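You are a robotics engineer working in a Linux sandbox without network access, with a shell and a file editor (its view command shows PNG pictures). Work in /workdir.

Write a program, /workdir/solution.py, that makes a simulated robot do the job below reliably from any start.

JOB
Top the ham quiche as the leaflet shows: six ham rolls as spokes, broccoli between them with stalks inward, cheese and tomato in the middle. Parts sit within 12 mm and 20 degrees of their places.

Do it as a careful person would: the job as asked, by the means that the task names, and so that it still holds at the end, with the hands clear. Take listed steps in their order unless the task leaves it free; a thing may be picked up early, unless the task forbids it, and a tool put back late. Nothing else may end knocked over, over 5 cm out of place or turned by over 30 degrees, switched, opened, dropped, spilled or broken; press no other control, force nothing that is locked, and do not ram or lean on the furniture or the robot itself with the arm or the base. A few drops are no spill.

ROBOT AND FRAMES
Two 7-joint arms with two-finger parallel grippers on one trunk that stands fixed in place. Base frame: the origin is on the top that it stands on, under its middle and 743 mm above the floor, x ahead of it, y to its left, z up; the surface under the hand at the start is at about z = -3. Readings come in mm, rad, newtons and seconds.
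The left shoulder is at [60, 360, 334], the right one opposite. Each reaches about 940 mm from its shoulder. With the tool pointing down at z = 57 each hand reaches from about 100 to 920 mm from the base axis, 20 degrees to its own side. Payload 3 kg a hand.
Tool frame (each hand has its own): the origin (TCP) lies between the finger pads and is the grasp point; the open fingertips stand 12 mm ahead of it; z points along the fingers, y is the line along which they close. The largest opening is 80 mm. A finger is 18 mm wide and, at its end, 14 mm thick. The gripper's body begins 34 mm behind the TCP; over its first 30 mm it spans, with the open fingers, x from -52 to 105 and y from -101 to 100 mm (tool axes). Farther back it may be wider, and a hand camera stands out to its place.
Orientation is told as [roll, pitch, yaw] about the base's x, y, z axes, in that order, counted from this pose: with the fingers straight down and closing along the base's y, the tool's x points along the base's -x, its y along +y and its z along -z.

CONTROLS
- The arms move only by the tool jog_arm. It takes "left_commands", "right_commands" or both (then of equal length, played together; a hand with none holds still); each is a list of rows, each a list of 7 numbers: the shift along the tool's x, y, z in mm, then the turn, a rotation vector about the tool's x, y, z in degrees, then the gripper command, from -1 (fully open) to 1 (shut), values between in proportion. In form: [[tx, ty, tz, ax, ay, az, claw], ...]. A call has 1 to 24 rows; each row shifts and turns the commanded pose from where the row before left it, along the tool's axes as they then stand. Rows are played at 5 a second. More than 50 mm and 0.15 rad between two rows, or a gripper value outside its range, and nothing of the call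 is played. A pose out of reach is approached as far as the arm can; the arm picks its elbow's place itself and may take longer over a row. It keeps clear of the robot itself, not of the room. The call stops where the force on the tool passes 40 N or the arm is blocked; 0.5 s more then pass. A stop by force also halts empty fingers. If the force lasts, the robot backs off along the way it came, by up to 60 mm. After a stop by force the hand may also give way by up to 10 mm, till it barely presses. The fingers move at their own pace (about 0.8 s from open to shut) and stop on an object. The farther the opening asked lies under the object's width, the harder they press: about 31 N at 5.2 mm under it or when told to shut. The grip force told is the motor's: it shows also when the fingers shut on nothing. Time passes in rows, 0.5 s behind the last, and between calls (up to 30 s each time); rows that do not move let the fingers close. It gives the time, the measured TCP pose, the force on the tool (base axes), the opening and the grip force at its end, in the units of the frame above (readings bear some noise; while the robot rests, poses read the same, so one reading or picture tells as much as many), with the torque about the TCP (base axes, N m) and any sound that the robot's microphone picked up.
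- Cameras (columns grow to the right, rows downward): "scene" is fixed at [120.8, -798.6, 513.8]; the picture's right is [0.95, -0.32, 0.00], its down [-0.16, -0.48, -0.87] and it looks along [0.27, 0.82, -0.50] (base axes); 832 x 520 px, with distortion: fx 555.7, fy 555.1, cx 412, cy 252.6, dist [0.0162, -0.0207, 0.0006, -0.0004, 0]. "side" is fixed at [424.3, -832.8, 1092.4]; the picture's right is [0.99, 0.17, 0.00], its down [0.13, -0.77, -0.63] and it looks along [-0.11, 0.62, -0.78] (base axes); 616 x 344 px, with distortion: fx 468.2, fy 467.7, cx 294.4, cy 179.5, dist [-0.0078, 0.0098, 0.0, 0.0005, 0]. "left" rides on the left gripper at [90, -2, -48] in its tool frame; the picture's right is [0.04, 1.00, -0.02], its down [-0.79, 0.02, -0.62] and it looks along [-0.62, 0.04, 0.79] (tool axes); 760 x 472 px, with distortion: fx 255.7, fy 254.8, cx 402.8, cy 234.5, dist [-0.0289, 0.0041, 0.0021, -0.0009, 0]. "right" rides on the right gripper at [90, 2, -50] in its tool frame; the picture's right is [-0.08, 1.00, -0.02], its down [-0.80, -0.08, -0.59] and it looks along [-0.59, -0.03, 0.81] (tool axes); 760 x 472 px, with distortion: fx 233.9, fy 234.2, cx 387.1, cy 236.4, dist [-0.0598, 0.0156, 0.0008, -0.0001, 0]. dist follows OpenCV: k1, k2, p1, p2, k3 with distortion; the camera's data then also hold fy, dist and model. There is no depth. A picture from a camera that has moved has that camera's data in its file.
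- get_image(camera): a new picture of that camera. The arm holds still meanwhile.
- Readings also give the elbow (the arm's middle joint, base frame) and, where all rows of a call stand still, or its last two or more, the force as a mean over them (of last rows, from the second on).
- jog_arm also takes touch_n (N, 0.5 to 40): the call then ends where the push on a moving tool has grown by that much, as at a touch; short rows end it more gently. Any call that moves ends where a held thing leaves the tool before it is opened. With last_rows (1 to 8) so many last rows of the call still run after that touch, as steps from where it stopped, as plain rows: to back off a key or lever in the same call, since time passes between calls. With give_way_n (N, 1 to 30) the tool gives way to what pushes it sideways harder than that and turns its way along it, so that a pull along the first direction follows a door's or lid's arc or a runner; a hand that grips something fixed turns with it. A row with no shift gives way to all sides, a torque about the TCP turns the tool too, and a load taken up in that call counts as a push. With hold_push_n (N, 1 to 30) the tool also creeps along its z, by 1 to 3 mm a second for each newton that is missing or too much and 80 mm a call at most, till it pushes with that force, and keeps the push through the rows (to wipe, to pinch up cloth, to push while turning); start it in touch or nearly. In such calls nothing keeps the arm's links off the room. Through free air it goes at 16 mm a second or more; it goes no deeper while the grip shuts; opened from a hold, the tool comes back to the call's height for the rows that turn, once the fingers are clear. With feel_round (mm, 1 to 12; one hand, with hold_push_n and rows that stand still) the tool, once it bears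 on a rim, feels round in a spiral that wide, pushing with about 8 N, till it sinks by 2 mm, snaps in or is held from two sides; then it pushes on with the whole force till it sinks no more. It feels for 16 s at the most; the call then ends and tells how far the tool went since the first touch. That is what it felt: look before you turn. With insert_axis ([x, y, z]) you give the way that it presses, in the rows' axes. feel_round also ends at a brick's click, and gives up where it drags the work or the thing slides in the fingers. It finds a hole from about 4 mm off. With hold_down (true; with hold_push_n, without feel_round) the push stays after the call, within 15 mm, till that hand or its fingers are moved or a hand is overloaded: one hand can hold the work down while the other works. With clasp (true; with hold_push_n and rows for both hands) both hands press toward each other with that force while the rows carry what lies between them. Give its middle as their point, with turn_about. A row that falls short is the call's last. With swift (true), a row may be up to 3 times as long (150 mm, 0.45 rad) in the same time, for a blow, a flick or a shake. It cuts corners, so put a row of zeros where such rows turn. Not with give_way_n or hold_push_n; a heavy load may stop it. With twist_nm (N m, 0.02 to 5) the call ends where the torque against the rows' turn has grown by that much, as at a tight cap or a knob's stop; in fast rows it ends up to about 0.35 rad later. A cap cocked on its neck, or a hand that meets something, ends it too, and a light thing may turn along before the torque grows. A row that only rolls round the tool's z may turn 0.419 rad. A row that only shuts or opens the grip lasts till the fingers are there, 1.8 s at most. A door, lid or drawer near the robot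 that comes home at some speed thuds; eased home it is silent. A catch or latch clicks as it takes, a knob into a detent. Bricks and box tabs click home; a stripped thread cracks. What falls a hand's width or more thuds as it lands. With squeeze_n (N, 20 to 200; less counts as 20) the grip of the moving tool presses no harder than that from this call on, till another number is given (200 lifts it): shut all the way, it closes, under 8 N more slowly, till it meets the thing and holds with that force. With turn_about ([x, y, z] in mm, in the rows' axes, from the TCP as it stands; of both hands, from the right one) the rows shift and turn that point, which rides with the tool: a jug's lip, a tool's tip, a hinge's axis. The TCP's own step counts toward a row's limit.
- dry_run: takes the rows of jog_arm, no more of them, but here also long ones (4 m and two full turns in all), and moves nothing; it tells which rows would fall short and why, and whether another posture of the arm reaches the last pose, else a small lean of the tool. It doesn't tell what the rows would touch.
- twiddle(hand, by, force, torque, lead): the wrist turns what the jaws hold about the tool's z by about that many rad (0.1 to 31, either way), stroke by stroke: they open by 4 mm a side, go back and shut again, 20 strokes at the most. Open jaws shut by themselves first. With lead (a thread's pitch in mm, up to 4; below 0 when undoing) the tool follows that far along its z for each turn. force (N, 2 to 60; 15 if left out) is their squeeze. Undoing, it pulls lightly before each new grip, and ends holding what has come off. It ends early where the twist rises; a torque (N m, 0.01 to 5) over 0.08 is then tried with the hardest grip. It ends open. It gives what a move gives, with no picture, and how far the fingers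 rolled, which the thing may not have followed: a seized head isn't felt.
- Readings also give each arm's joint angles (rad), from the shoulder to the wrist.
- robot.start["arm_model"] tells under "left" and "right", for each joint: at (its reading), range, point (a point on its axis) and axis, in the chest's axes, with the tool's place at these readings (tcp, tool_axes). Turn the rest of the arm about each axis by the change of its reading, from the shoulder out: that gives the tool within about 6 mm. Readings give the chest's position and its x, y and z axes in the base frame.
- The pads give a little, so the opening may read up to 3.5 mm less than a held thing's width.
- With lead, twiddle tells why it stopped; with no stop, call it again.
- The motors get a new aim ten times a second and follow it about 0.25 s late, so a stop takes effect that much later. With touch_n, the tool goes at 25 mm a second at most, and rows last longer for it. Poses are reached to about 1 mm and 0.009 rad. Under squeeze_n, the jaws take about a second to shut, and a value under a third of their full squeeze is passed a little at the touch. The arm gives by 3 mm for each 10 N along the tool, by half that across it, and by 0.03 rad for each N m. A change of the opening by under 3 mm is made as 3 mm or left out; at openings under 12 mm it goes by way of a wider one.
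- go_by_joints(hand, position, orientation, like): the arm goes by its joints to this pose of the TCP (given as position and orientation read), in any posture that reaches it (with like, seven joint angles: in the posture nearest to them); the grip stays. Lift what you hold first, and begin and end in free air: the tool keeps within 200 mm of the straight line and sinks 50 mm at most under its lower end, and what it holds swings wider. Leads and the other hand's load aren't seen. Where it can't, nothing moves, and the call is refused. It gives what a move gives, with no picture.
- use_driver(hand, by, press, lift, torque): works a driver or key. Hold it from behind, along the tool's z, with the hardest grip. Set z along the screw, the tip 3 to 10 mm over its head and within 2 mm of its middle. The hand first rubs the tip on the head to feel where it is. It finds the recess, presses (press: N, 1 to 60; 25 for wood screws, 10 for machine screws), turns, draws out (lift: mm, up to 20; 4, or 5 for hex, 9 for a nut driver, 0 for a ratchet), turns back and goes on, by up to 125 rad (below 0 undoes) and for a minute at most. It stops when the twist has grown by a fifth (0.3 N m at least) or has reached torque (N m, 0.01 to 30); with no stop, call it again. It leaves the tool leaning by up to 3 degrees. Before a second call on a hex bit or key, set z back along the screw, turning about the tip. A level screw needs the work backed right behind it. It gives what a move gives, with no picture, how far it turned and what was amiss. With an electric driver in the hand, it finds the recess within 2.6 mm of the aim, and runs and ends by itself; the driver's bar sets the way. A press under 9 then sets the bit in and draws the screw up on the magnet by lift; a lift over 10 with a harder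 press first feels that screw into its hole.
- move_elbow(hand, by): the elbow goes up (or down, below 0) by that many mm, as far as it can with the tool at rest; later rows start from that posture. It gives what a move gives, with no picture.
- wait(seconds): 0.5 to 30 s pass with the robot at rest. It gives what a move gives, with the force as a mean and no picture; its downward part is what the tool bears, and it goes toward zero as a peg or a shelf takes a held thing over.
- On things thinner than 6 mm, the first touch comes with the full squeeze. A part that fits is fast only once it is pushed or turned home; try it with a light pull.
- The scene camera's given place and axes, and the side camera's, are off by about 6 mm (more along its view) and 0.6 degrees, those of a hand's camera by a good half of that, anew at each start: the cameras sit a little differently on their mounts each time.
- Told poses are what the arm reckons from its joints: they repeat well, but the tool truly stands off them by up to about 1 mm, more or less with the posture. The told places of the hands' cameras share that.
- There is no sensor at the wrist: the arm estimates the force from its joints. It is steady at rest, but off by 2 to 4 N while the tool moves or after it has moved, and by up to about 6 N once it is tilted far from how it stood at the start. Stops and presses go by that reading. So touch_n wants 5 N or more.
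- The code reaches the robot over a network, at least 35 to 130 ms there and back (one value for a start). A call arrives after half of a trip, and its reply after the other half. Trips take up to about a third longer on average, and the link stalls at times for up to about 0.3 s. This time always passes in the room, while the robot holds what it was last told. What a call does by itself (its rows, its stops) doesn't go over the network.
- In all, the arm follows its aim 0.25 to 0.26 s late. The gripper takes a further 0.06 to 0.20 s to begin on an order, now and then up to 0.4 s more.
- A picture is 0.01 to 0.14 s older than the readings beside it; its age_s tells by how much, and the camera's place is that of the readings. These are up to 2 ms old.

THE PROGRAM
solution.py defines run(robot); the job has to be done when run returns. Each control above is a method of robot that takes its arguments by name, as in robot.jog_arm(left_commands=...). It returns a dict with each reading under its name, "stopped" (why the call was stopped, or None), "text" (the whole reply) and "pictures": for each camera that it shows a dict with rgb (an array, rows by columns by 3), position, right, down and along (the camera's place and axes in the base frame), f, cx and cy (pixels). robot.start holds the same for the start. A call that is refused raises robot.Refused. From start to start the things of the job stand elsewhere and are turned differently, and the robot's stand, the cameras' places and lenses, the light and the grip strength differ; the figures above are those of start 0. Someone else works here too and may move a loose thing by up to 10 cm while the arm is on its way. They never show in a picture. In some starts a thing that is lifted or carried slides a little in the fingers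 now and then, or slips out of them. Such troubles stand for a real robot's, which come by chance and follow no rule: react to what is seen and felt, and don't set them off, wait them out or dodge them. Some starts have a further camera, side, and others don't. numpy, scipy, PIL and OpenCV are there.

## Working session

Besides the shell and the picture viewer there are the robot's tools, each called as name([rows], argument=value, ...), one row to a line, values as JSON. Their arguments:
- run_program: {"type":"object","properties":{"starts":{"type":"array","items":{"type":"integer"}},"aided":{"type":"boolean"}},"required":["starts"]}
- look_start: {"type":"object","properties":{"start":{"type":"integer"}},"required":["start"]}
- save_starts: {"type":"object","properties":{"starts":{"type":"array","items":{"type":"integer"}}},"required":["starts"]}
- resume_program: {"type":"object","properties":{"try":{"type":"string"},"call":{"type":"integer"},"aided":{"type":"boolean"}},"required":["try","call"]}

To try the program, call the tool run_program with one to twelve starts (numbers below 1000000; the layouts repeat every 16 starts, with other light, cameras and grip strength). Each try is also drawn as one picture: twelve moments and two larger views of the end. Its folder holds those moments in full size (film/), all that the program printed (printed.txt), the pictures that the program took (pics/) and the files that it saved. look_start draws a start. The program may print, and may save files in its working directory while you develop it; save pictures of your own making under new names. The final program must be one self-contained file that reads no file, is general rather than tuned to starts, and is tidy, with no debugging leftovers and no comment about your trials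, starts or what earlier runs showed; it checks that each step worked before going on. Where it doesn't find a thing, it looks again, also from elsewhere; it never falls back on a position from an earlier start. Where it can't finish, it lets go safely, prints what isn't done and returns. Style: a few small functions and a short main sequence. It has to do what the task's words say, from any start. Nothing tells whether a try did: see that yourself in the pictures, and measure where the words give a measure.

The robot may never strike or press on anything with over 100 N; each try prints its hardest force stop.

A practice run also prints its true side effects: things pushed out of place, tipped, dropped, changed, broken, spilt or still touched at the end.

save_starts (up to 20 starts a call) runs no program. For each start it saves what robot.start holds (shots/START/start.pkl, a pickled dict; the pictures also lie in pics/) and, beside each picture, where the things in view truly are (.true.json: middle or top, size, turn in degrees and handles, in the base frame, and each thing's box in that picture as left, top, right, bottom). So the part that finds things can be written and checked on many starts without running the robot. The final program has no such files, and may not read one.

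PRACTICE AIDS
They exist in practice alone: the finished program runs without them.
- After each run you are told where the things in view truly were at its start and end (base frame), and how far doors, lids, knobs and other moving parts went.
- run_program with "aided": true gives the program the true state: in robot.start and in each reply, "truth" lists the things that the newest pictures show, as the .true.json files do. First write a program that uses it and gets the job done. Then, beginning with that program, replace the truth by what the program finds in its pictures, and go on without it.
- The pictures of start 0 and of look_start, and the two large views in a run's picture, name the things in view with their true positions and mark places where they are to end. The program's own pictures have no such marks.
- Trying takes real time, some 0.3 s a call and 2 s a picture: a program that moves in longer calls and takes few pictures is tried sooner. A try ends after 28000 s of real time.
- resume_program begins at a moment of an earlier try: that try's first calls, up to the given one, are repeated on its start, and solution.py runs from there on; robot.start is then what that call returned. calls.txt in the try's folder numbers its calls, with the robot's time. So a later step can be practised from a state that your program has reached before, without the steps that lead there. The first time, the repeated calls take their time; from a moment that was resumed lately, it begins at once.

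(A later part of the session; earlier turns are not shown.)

View /workdir/m0.png

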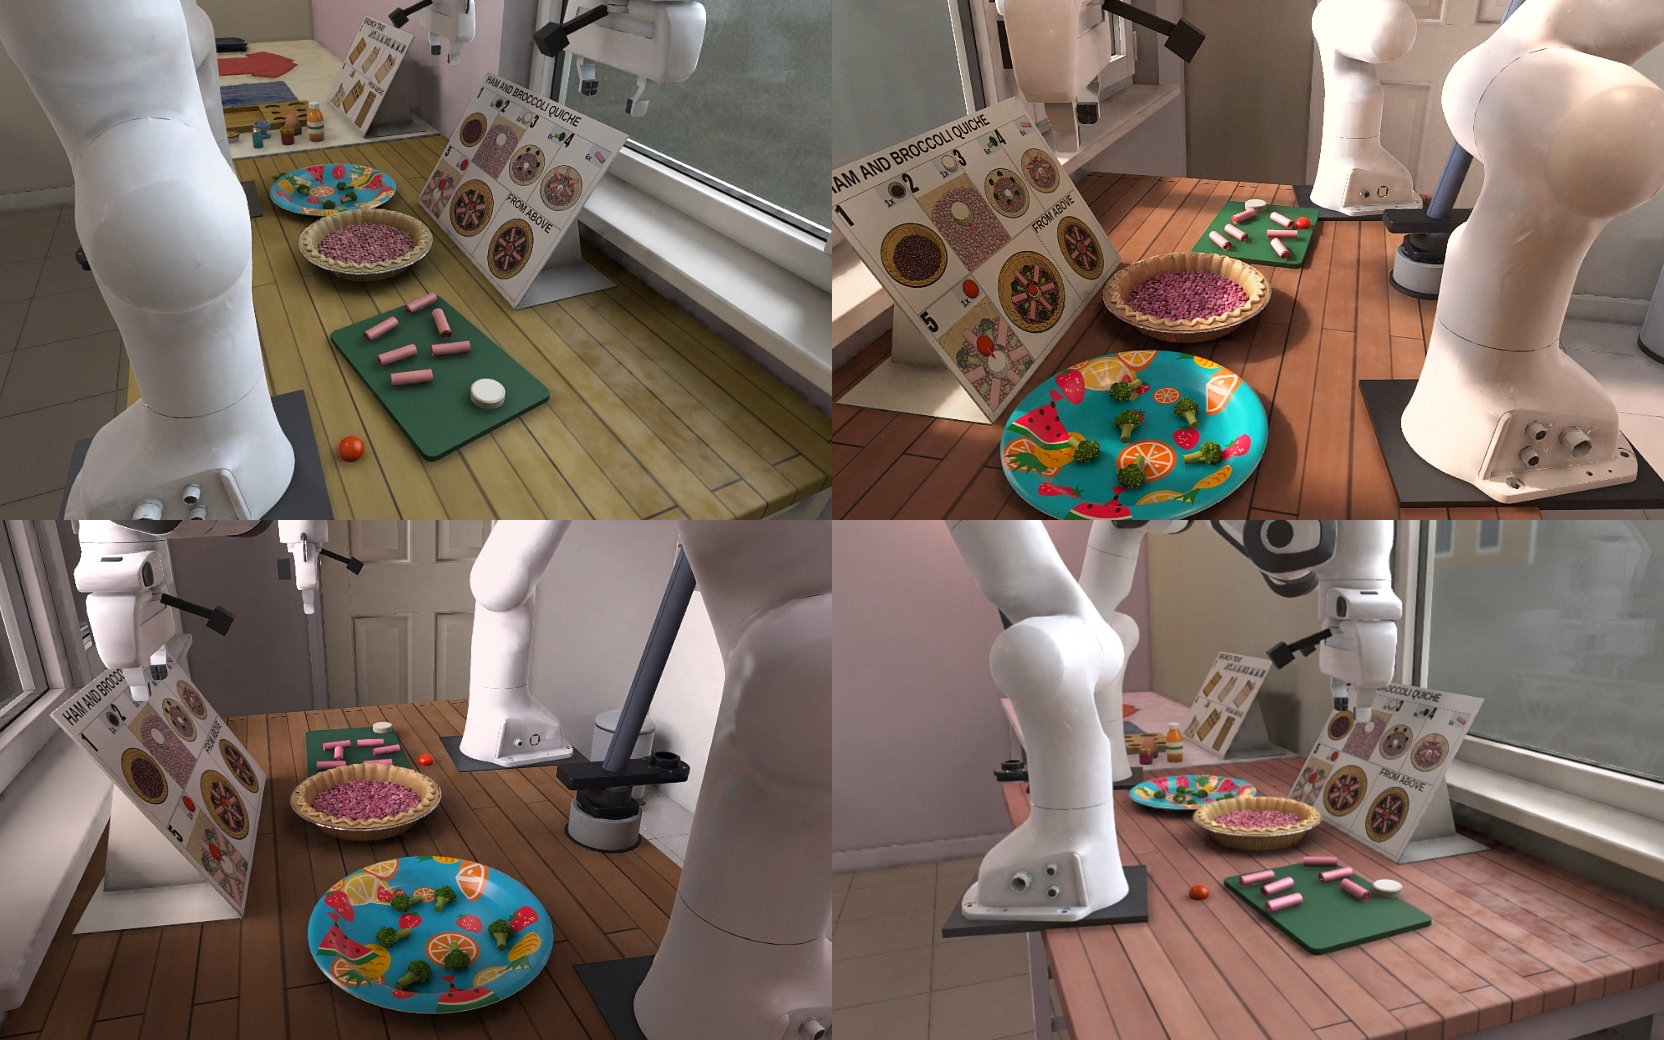

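View /workdir/m1.png

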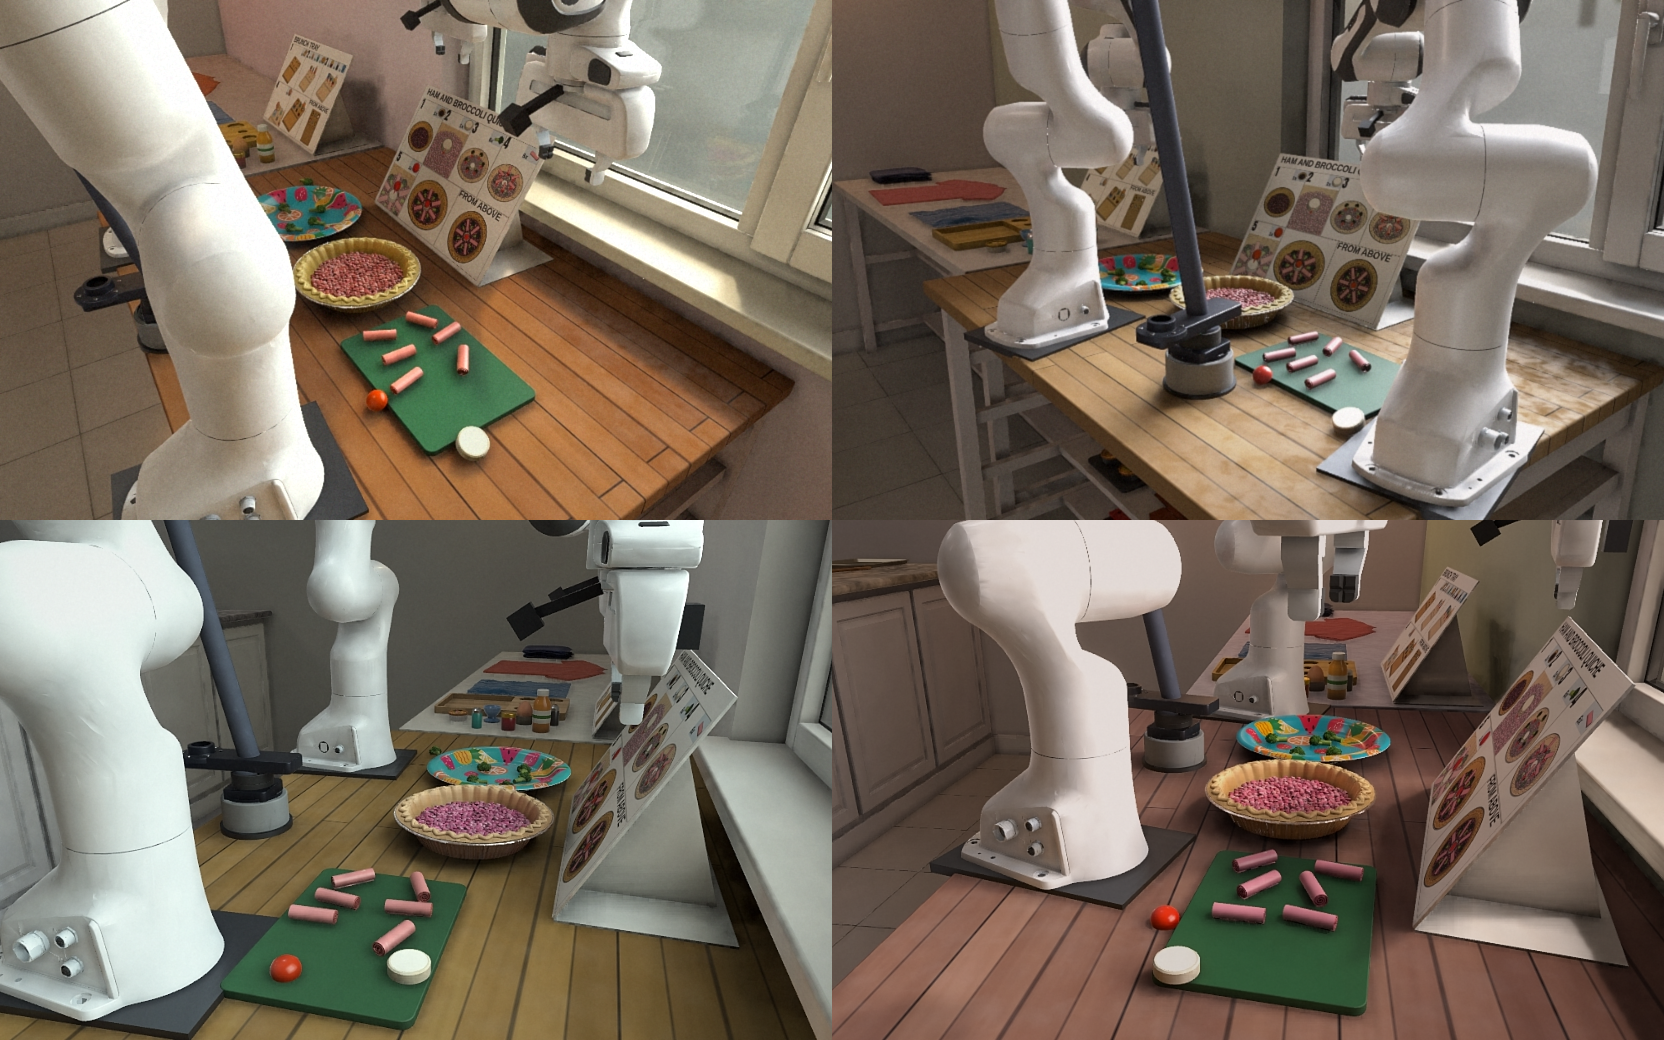

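View /workdir/m2.png

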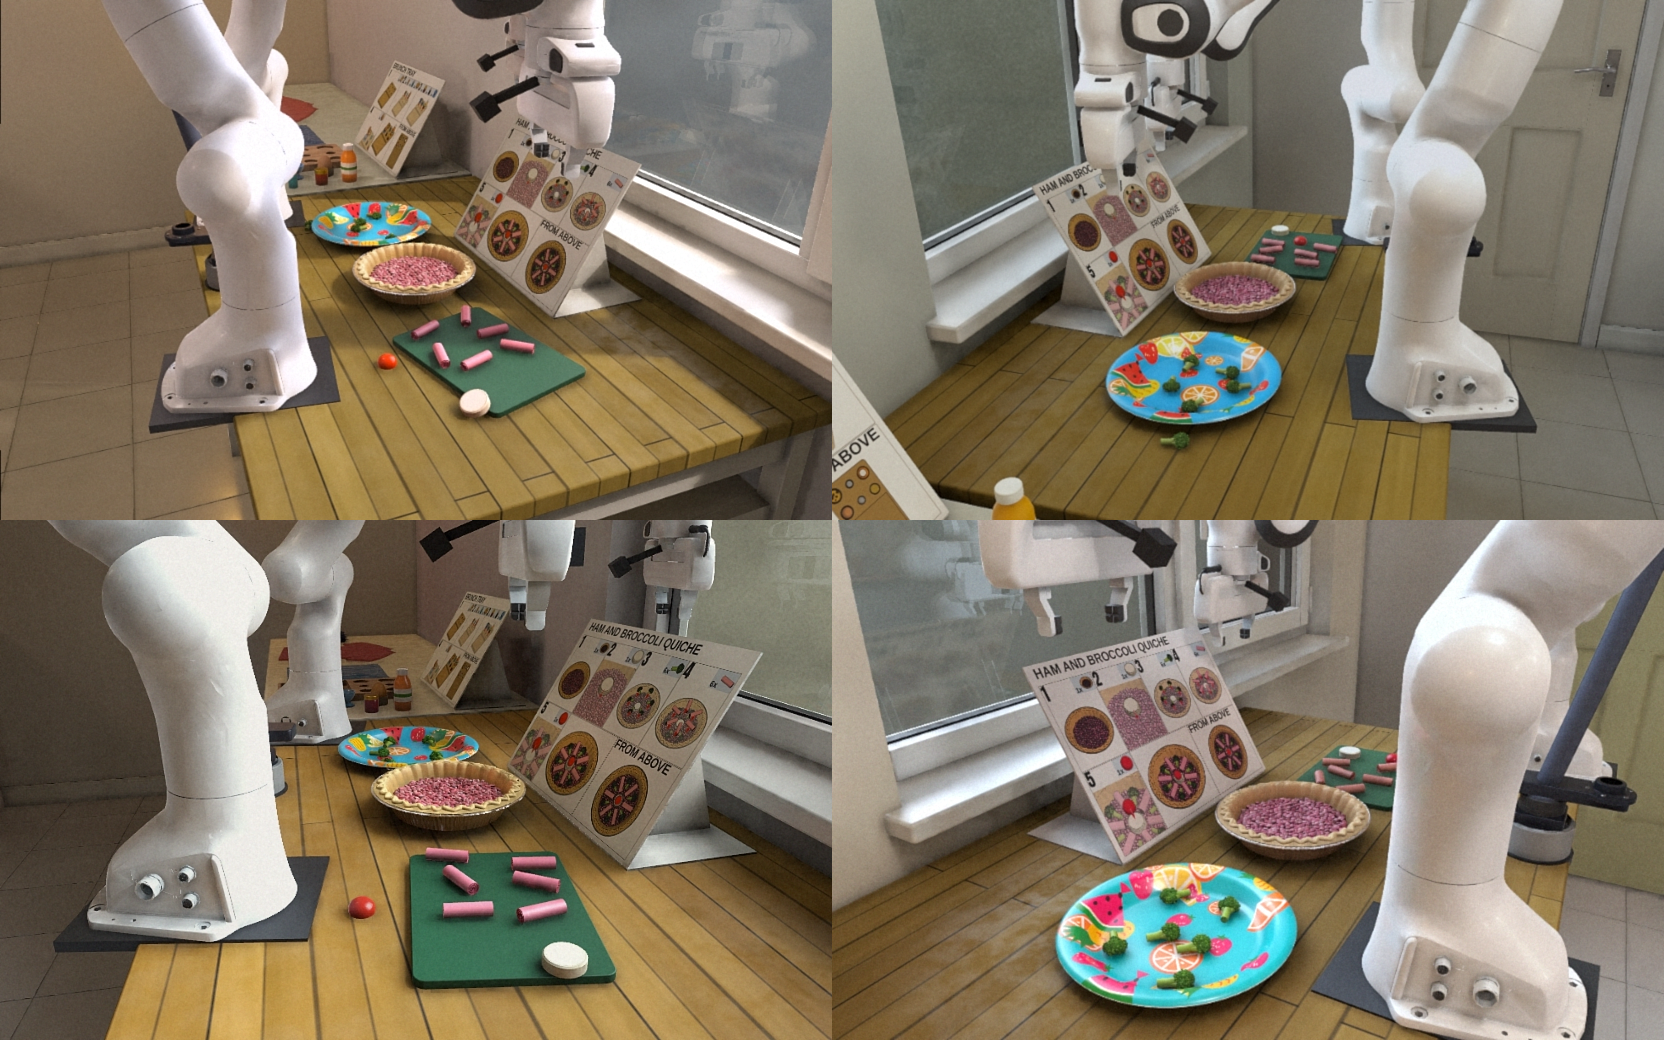

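View /workdir/m3.png

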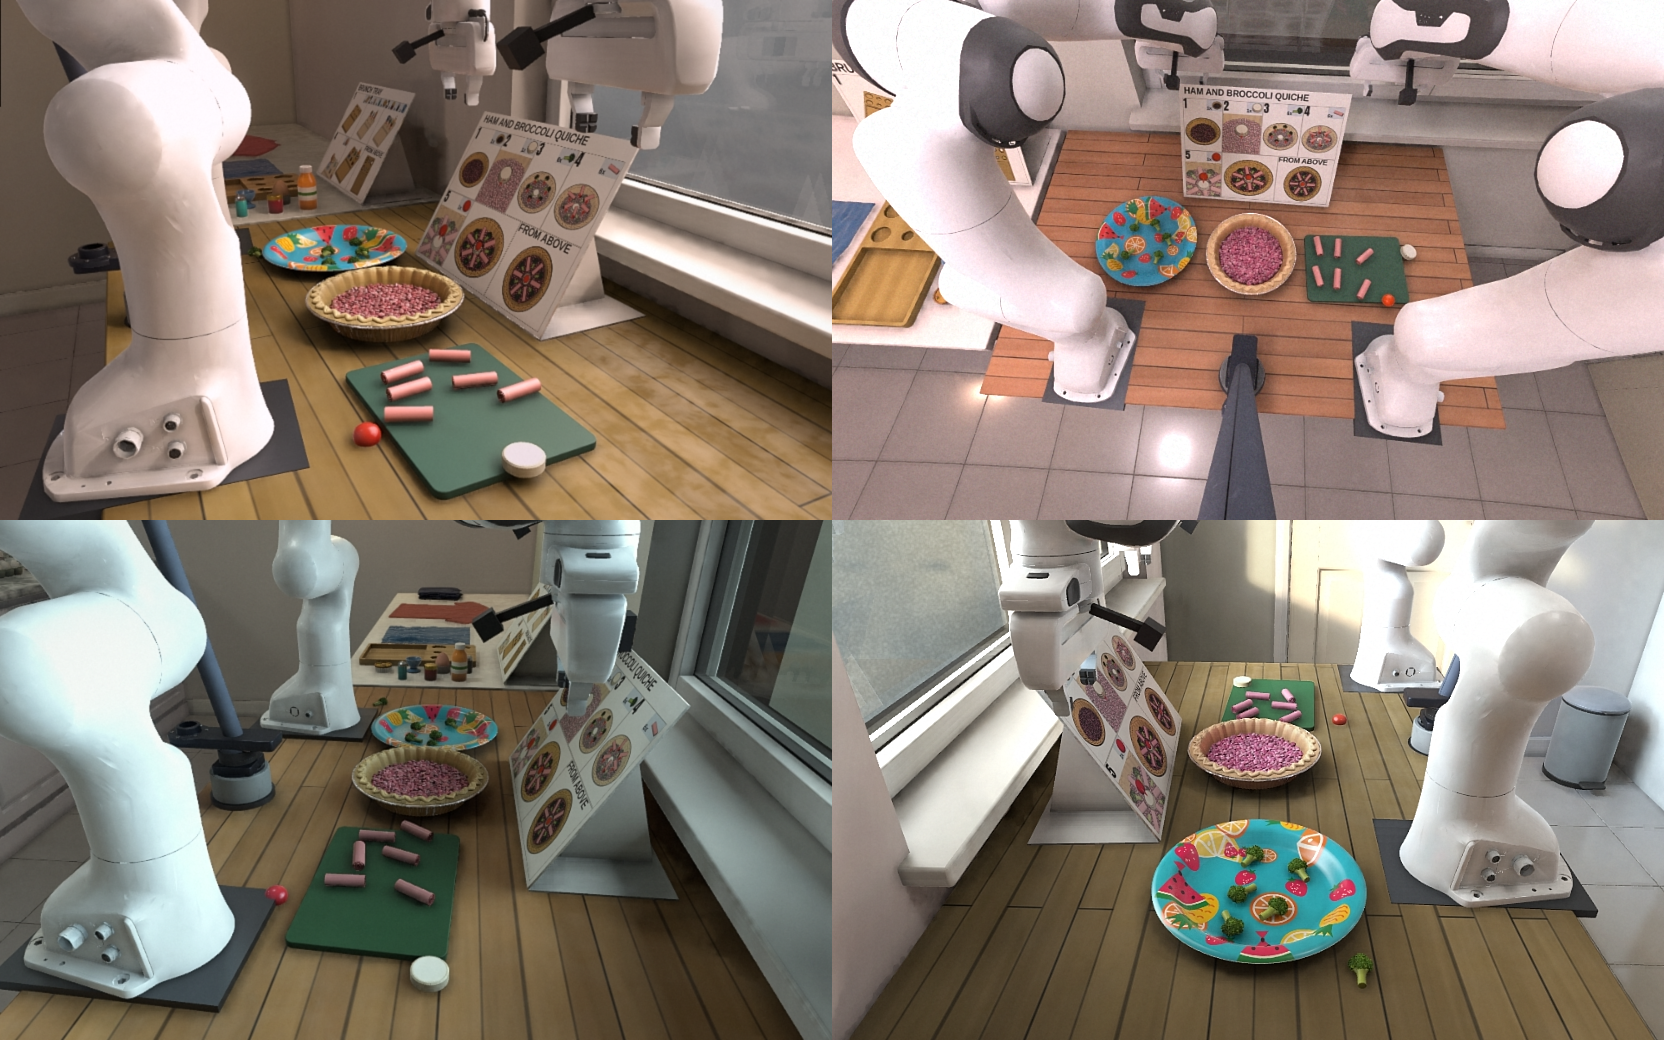

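```bash
cd /workdir; cat > lib0.py <<'E'
import numpy as np, cv2, pickle, time
from scipy.spatial.transform import Rotation as Rot
DOWN = np.diag([-1.0, 1.0, -1.0])
def att(yaw=0,pitch=0,roll=0):
    return Rot.from_euler('xyz',[roll,pitch,yaw],degrees=True).as_matrix()@DOWN
class Arm:
    def __init__(s,robot,name):
        s.robot=robot; s.name=name; s.r=robot.start; s.open=80.
        pic=robot.start['pictures'][name]
        s.cam_p=s.R.T@(pic['position']-s.p); s.cam_R=s.R.T@np.array([pic['right'],pic['down'],pic['along']]).T
    @property
    def p(s): return np.array(s.r[s.name+'_position'],float)
    @property
    def R(s): return Rot.from_euler('xyz',s.r[s.name+'_orientation']).as_matrix()@DOWN
    def rows(s,way,step=45):
        p,R=s.p,s.R; rows=[]
        for q,S in way:
            q=np.array(q,float); S=R if S is None else S
            w=Rot.from_matrix(R.T@S).as_rotvec()
            n=int(max(1,np.ceil(np.linalg.norm(q-p)/step),np.ceil(np.linalg.norm(w)/0.14)))
            for i in range(n):
                rows.append([*(R.T@(q-p)/n),*np.degrees(w/n),1-s.open/40]); R=R@Rot.from_rotvec(w/n).as_matrix()
            p=q
        return [[float(x) for x in r] for r in rows]
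    def go(s,*way,step=45,**kw):
        rows=s.rows(way,step)
        for i in range(0,len(rows),24):
            s.r=s.robot.jog_arm(**{s.name+'_commands':rows[i:i+24]},**kw)
            if s.r['stopped']: print('STOP',s.r['stopped']); break
        return s.r
    def grip(s,w,n=1,**kw):
        s.open=w
        s.r=s.robot.jog_arm(**{s.name+'_commands':[[0,0,0,0,0,0,1-w/40]]*n},**kw); return s.r
    def cam_to(s,c,R,**kw):
        return s.go((np.array(c)-R@s.cam_p,R),**kw)
    def pic(s):
        s.ri=s.robot.get_image(camera=s.name); return s.ri['pictures'][s.name]
E
cat lib0.py > solution.py; cat >> solution.py <<'E'
def run(robot):
    L,R=Arm(robot,'left'),Arm(robot,'right')
    print(robot.start.get('truth'))
    r=R.go(([430,-242,340],att()))
    print(r['text'], list(r), list(r['pictures']))
    for y in (-110,30):
        R.cam_to([400,y,170],att(0,-18)); R.pic()
        print(R.p,R.r['right_orientation'])
    print(R.ri['text'],list(R.ri))
    for y in (30,-90):
        R.cam_to([445,y,265],att(0,-18)); R.pic()
    R.cam_to([320,-250,330],att(0,37)); R.pic()
    print(R.r['text'])
    R.cam_to([320,38,250],att(0,37)); R.pic()
    R.cam_to([200,38,170],att(0,0)); R.pic()
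    R.cam_to([200,-250,150],att(0,0)); R.pic()
    L.go(([430,247,340],att()))
    L.cam_to([320,330,330],att(0,37)); L.pic()
    print(L.ri.get('truth'))
    L.cam_to([320,330,200],att(0,37)); L.pic()
    L.cam_to([220,300,130],att(0,0)); L.pic()
E
```

```text
(no output)
```

run_program(starts=[0], aided=true)

```text
start 0: the program ran to its end; ended at 27 s after 24 calls; force stops 0; side effects: none; picture: runs/002_start0/film.png
truly, at the start (base frame, mm): ham quiche middle [319.0, 38.0, 21.0], turned -94.0 degrees; broccoli floret middle [218.0, 446.0, 6.0], turned -37.0 degrees; broccoli floret middle [256.0, 342.0, 10.0], turned 97.0 degrees; broccoli floret middle [291.0, 257.0, 10.0], turned -69.0 degrees; broccoli floret middle [348.0, 337.0, 10.0], turned 173.0 degrees; broccoli floret middle [340.0, 272.0, 10.0], turned 31.0 degrees; ham roll middle [281.0, -192.0, 15.0], turned -155.0 degrees; ham roll middle [286.0, -252.0, 15.0], turned -172.0 degrees; ham roll middle [290.0, -299.0, 15.0], turned 171.0 degrees; ham roll middle [356.0, -150.0, 15.0], turned -159.0 degrees; ham roll middle [367.0, -205.0, 15.0], turned 83.0 degrees; ham roll middle [359.0, -263.0, 15.0], turned 172.0 degrees; goat cheese round middle [371.0, -354.0, 14.0], turned -142.0 degrees; cherry tomato half middle [193.0, -373.0, 6.0], turned -118.0 degrees; quiche leaflet middle [583.0, 21.0, 130.0], turned -88.0 degrees; window handle middle [795.0, -437.0, 484.0], turned to 0.0 degrees (shut 0.0, open 90.0)
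truly, at the end (base frame, mm): ham quiche middle [319.0, 38.0, 21.0], turned -94.0 degrees; broccoli floret middle [218.0, 446.0, 6.0], turned -37.0 degrees; broccoli floret middle [256.0, 342.0, 10.0], turned 97.0 degrees; broccoli floret middle [291.0, 257.0, 10.0], turned -69.0 degrees; broccoli floret middle [348.0, 337.0, 10.0], turned 173.0 degrees; broccoli floret middle [340.0, 272.0, 10.0], turned 31.0 degrees; ham roll middle [281.0, -192.0, 15.0], turned -155.0 degrees; ham roll middle [286.0, -252.0, 15.0], turned -172.0 degrees; ham roll middle [290.0, -299.0, 15.0], turned 171.0 degrees; ham roll middle [356.0, -150.0, 15.0], turned -159.0 degrees; ham roll middle [367.0, -205.0, 15.0], turned 83.0 degrees; ham roll middle [359.0, -263.0, 15.0], turned 172.0 degrees; goat cheese round middle [371.0, -354.0, 14.0], turned -142.0 degrees; cherry tomato half middle [193.0, -373.0, 6.0], turned -118.0 degrees; floret plate middle [316.0, 312.0, 10.0], turned -87.0 degrees; ham board middle [331.0, -270.0, 2.0], turned -76.0 degrees
truly, parts that move: window handle turns from 0 (shut) to 90 (open) degrees: 0 at the start, 0 to 0 on the way, 0 at the end
1
right_joint angles: [0.054, -0.152, 0.195, 2.48, 0.169, 1.445, 0.154]
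right_elbow: [91.0, -342.2, 658.9]
right joints allow a turn about the tool's z of: [1.92, -3.84]
chest position: [-0.1, -0.0, 333.9]
chest axes: [[1.0, -0.0001, 0.0], [0.0001, 1.0, 0.0], [0.0, 0.0, 1.0]]
[{'name': 'ham quiche', 'centre': [319.0, 38.0, 21.0], 'size': [234.0, 234.0, 47.0], 'yaw': -94.0, 'tilt': 0, 'foot_top_z': [-3.0, 44.0]}, {'name': 'broccoli floret', 'centre': [218.0, 446.0, 6.0], 'size': [39.0, 28.0, 17.0], 'yaw': -37.0, 'tilt': 0, 'foot_top_z': [-3.0, 14.0]}, {'name': 'broccoli floret', 'centre': [256.0, 342.0, 10.0], 'size': [39.0, 28.0, 17.0], 'yaw': 97.0, 'tilt': 0, 'foot_top_z': [1.0, 18.0]}, {'name': 'broccoli floret', 'centre': [291.0, 257.0, 10.0], 'size': [39.0, 28.0, 17.0], 'yaw': -69.0, 'tilt': 0, 'foot_top_z': [1.0, 18.0]}, {'name': 'broccoli floret', 'centre': [348.0, 337.0, 10.0], 'size': [39.0, 28.0, 17.0], 'yaw': 173.0, 'tilt': 0, 'foot_top_z': [1.0, 18.0]}, {'name': 'broccoli floret', 'centre': [340.0, 272.0, 10.0], 'size': [39.0, 28.0, 17.0], 'yaw': 31.0, 'tilt': 0, 'foot_top_z': [1.0, 18.0]}, {'name': 'ham roll', 'centre': [281.0, -192.0, 15.0], 'size': [52.0, 19.0, 16.0], 'yaw': -155.0, 'tilt': 0, 'foot_top_z': [7.0, 23.0]}, {'name': 'ham roll', 'centre': [286.0, -252.0, 15.0], 'size': [52.0, 19.0, 16.0], 'yaw': -172.0, 'tilt': 0, 'foot_top_z': [7.0, 23.0]}, {'name': 'ham roll', 'centre': [290.0, -299.0, 15.0], 'size': [52.0, 19.0, 16.0], 'yaw': 171.0, 'tilt': 0, 'foot_top_z': [7.0, 23.0]}, {'name': 'ham roll', 'centre': [356.0, -150.0, 15.0], 'size': [52.0, 19.0, 16.0], 'yaw': -159.0, 'tilt': 0, 'foot_top_z': [7.0, 23.0]}, {'name': 'ham roll', 'centre': [367.0, -205.0, 15.0], 'size': [52.0, 19.0, 16.0], 'yaw': 83.0, 'tilt': 0, 'foot_top_z': [7.0, 23.0]}, {'name': 'ham roll', 'centre': [359.0, -263.0, 15.0], 'size': [52.0, 19.0, 16.0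], 'yaw': 172.0, 'tilt': 0, 'foot_top_z': [7.0, 23.0]}, {'name': 'goat cheese round', 'centre': [371.0, -354.0, 14.0], 'size': [42.0, 42.0, 13.0], 'yaw': -142.0, 'tilt': 0, 'foot_top_z': [7.0, 20.0]}, {'name': 'cherry tomato half', 'centre': [193.0, -373.0, 6.0], 'size': [30.0, 29.0, 17.0], 'yaw': -118.0, 'tilt': 0, 'foot_top_z': [-3.0, 14.0]}, {'name': 'ham board', 'centre': [331.0, -270.0, 2.0], 'size': [260.0, 190.0, 10.0], 'yaw': -76.0, 'tilt': 0, 'foot_top_z': [-3.0, 7.0]}, {'name': 'floret plate', 'centre': [316.0, 312.0, 10.0], 'size': [271.0, 271.0, 25.0], 'yaw': -87.0, 'tilt': 0, 'foot_top_z': [-3.0, 22.0]}]
```

```bash
cd /workdir/runs/002_start0; ls . pics film; cat calls.txt | cut -c1-150 | head -30; grep -v "^\[{" printed.txt | cut -c1-500 | head -30
```

```text
.:
calls.txt
film
film.png
pics
printed.txt
solution.py

film:
00_0s.png
01_0s.png
02_5s.png
03_5s.png
04_11s.png
05_11s.png
06_19s.png
07_19s.png
08_27s.png
09_27s.png
10_27s.png
11_27s.png

pics:
000_left.json
000_left.png
000_right.json
000_right.png
000_scene.json
000_scene.png
000_side.json
000_side.png
003_right.json
003_right.png
006_right.json
006_right.png
008_right.json
008_right.png
010_right.json
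010_right.png
013_right.json
013_right.png
015_right.json
015_right.png
017_right.json
017_right.png
020_right.json
020_right.png
023_left.json
023_left.png
025_left.json
025_left.png
028_left.json
028_left.png
1 1.2 s jog_arm
2 3.2 s jog_arm
3 3.2 s get_image
4 5.4 s jog_arm
5 5.4 s get_image
6 7.4 s jog_arm
7 7.5 s get_image
8 8.7 s jog_arm
9 8.8 s get_image
10 10.7 s jog_arm
11 10.8 s get_image
12 13.6 s jog_arm
13 13.6 s get_image
14 15.2 s jog_arm
15 15.3 s get_image
16 19.1 s jog_arm
17 19.2 s get_image
18 20.5 s jog_arm
19 22.1 s jog_arm
20 22.2 s get_image
21 23.4 s jog_arm
22 23.4 s get_image
23 27.3 s jog_arm
24 27.3 s get_image
clock: 1.2
left_position: [539.1, 247.1, 300.1]
left_orientation: [0.0, 0.001, 0.001]
left_wrist_force: [1.0, -1.2, -0.8]
left_torque: [0.09, 0.05, -0.14]
left_grip_width: 79.9
left_grip_force: 0.1
left_joint angles: [0.138, -0.127, 0.091, 2.304, 0.014, 0.965, 0.22]
left_elbow: [100.0, 346.9, 658.1]
right_position: [429.5, -241.5, 339.5]
right_orientation: [0.0, -0.005, 0.0]
right_wrist_force: [0.4, 0.9, 1.2]
right_torque: [0.07, 0.05, 0.0]
right_grip_width: 79.9
right_grip_force: 0.0
right_joint angles: [0.192, -0.504, 0.11, 2.553, 0.058, 1.086, 0.262]
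right_elbow: [-21.1, -367.2, 649.9]
right joints allow a turn about the tool's z of: [2.793, -4.887]
chest position: [-0.1, -0.0, 333.9]
chest axes: [[1.0, -0.0001, 0.0], [0.0001, 1.0, 0.0], [0.0, 0.0, 1.0]] ['stopped', 'text', 'clock', 'left_position', 'left_orientation', 'left_wrist_force', 'left_torque', 'left_grip_width', 'left_grip_force', 'left_joint angles', 'left_elbow', 'right_position', 'right_orientation', 'right_wrist_force', 'right_torque', 'right_grip_width', 'right_grip_force', 'right_joint angles', 'right_elbow', "right joints allow a turn about the tool's z of", 'chest position', 'chest axes', 'truth', 'pictures'
[ 501.7 -112.9  150.2] [0.0, -0.307, 0.0]
[502.7  25.7 150.6] [0.0, -0.314, -0.002]
taken ['stopped', 'text', 'taken', 'truth', 'pictures']
clock: 10.7
left_position: [539.2, 247.4, 300.1]
left_orientation: [0.0, 0.0, 0.001]
left_wrist_force: [-1.1, -0.4, 0.1]
left_torque: [-0.07, -0.19, 0.02]
left_grip_width: 79.9
left_grip_force: 0.0
```

```bash
cd /workdir; cat > mont.py <<'E'
import sys,cv2,numpy as np
# mont.py out cols scale rot files...
out,cols,sc,rot=sys.argv[1],int(sys.argv[2]),float(sys.argv[3]),int(sys.argv[4])
ims=[cv2.imread(f) for f in sys.argv[5:]]
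h,w=ims[0].shape[:2]
ims=[cv2.resize(i[::-1,::-1] if rot else i,(int(w*sc),int(h*sc)),interpolation=cv2.INTER_AREA if sc<1 else cv2.INTER_CUBIC) for i in ims]
while len(ims)%cols: ims.append(ims[0]*0)
cv2.imwrite(out,np.vstack([np.hstack(ims[i:i+cols]) for i in range(0,len(ims),cols)]))
E
P=runs/002_start0/pics; python3 mont.py a.png 2 1 1 $P/008_right.png $P/006_right.png $P/010_right.png $P/013_right.png;  python3 mont.py b.png 2 1 1 $P/015_right.png $P/017_right.png $P/020_right.png $P/023_left.png $P/025_left.png $P/028_left.png
```

```text
(no output)
```

View /workdir/a.png

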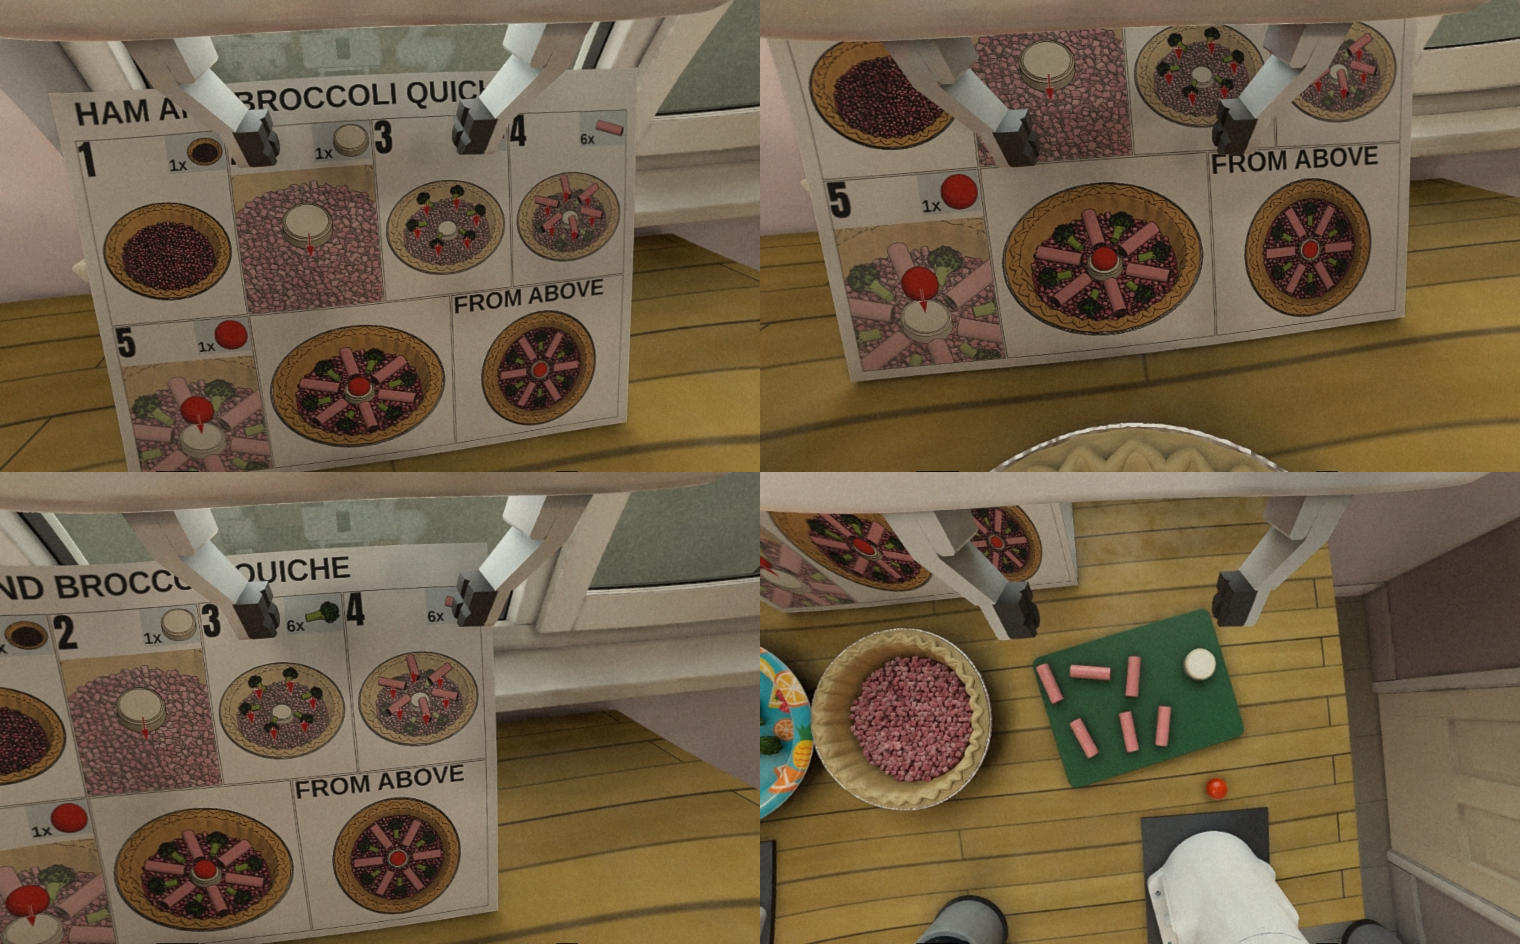

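View /workdir/b.png

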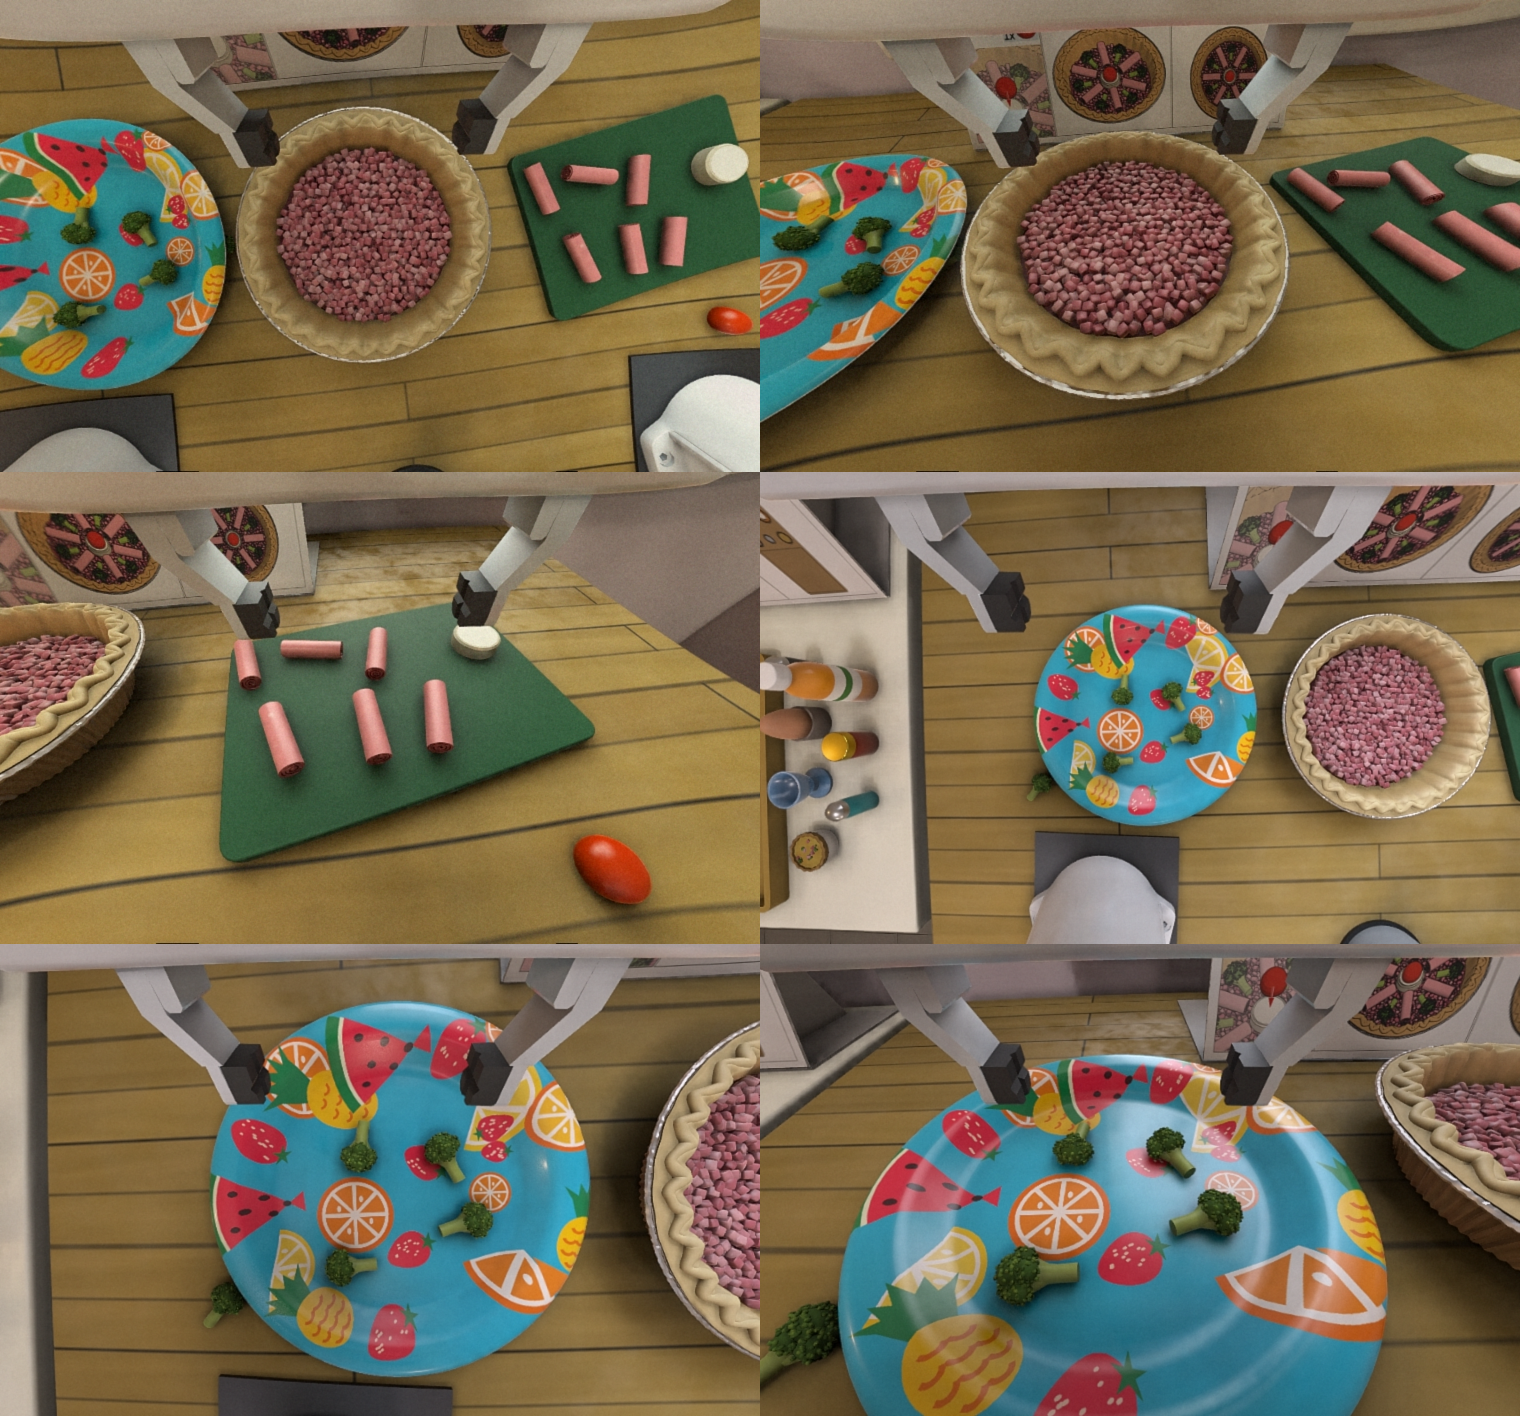

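save_starts(starts=[16,32,48,21,37,53,23,39,24,40,17,18,19,20,22,25,26,27,28,30])

```text
shots/16: start.pkl, pics/000_scene.true.json, pics/000_right.true.json, pics/000_left.true.json, pics/000_side.true.json
shots/32: start.pkl, pics/000_scene.true.json, pics/000_right.true.json, pics/000_left.true.json, pics/000_side.true.json
shots/48: start.pkl, pics/000_scene.true.json, pics/000_right.true.json, pics/000_left.true.json, pics/000_side.true.json
shots/21: start.pkl, pics/000_scene.true.json, pics/000_right.true.json, pics/000_left.true.json, pics/000_side.true.json
shots/37: start.pkl, pics/000_scene.true.json, pics/000_right.true.json, pics/000_left.true.json, pics/000_side.true.json
shots/53: start.pkl, pics/000_scene.true.json, pics/000_right.true.json, pics/000_left.true.json, pics/000_side.true.json
shots/23: start.pkl, pics/000_scene.true.json, pics/000_right.true.json, pics/000_left.true.json, pics/000_side.true.json
shots/39: start.pkl, pics/000_scene.true.json, pics/000_right.true.json, pics/000_left.true.json, pics/000_side.true.json
shots/24: start.pkl, pics/000_scene.true.json, pics/000_right.true.json, pics/000_left.true.json, pics/000_side.true.json
shots/40: start.pkl, pics/000_scene.true.json, pics/000_right.true.json, pics/000_left.true.json, pics/000_side.true.json
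shots/17: start.pkl, pics/000_scene.true.json, pics/000_right.true.json, pics/000_left.true.json, pics/000_side.true.json
shots/18: start.pkl, pics/000_scene.true.json, pics/000_right.true.json, pics/000_left.true.json, pics/000_side.true.json
shots/19: start.pkl, pics/000_scene.true.json, pics/000_right.true.json, pics/000_left.true.json, pics/000_side.true.json
shots/20: start.pkl, pics/000_scene.true.json, pics/000_right.true.json, pics/000_left.true.json, pics/000_side.true.json
shots/22: start.pkl, pics/000_scene.true.json, pics/000_right.true.json, pics/000_left.true.json, pics/000_side.true.json
shots/25: start.pkl, pics/000_scene.true.json, pics/000_right.true.json, pics/000_left.true.json, pics/000_side.true.json
shots/26: start.pkl, pics/000_scene.true.json, pics/000_right.true.json, pics/000_left.true.json, pics/000_side.true.json
shots/27: start.pkl, pics/000_scene.true.json, pics/000_right.true.json, pics/000_left.true.json, pics/000_side.true.json
shots/28: start.pkl, pics/000_scene.true.json, pics/000_right.true.json, pics/000_left.true.json, pics/000_side.true.json
shots/30: start.pkl, pics/000_scene.true.json, pics/000_right.true.json, pics/000_left.true.json, pics/000_side.true.json
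```

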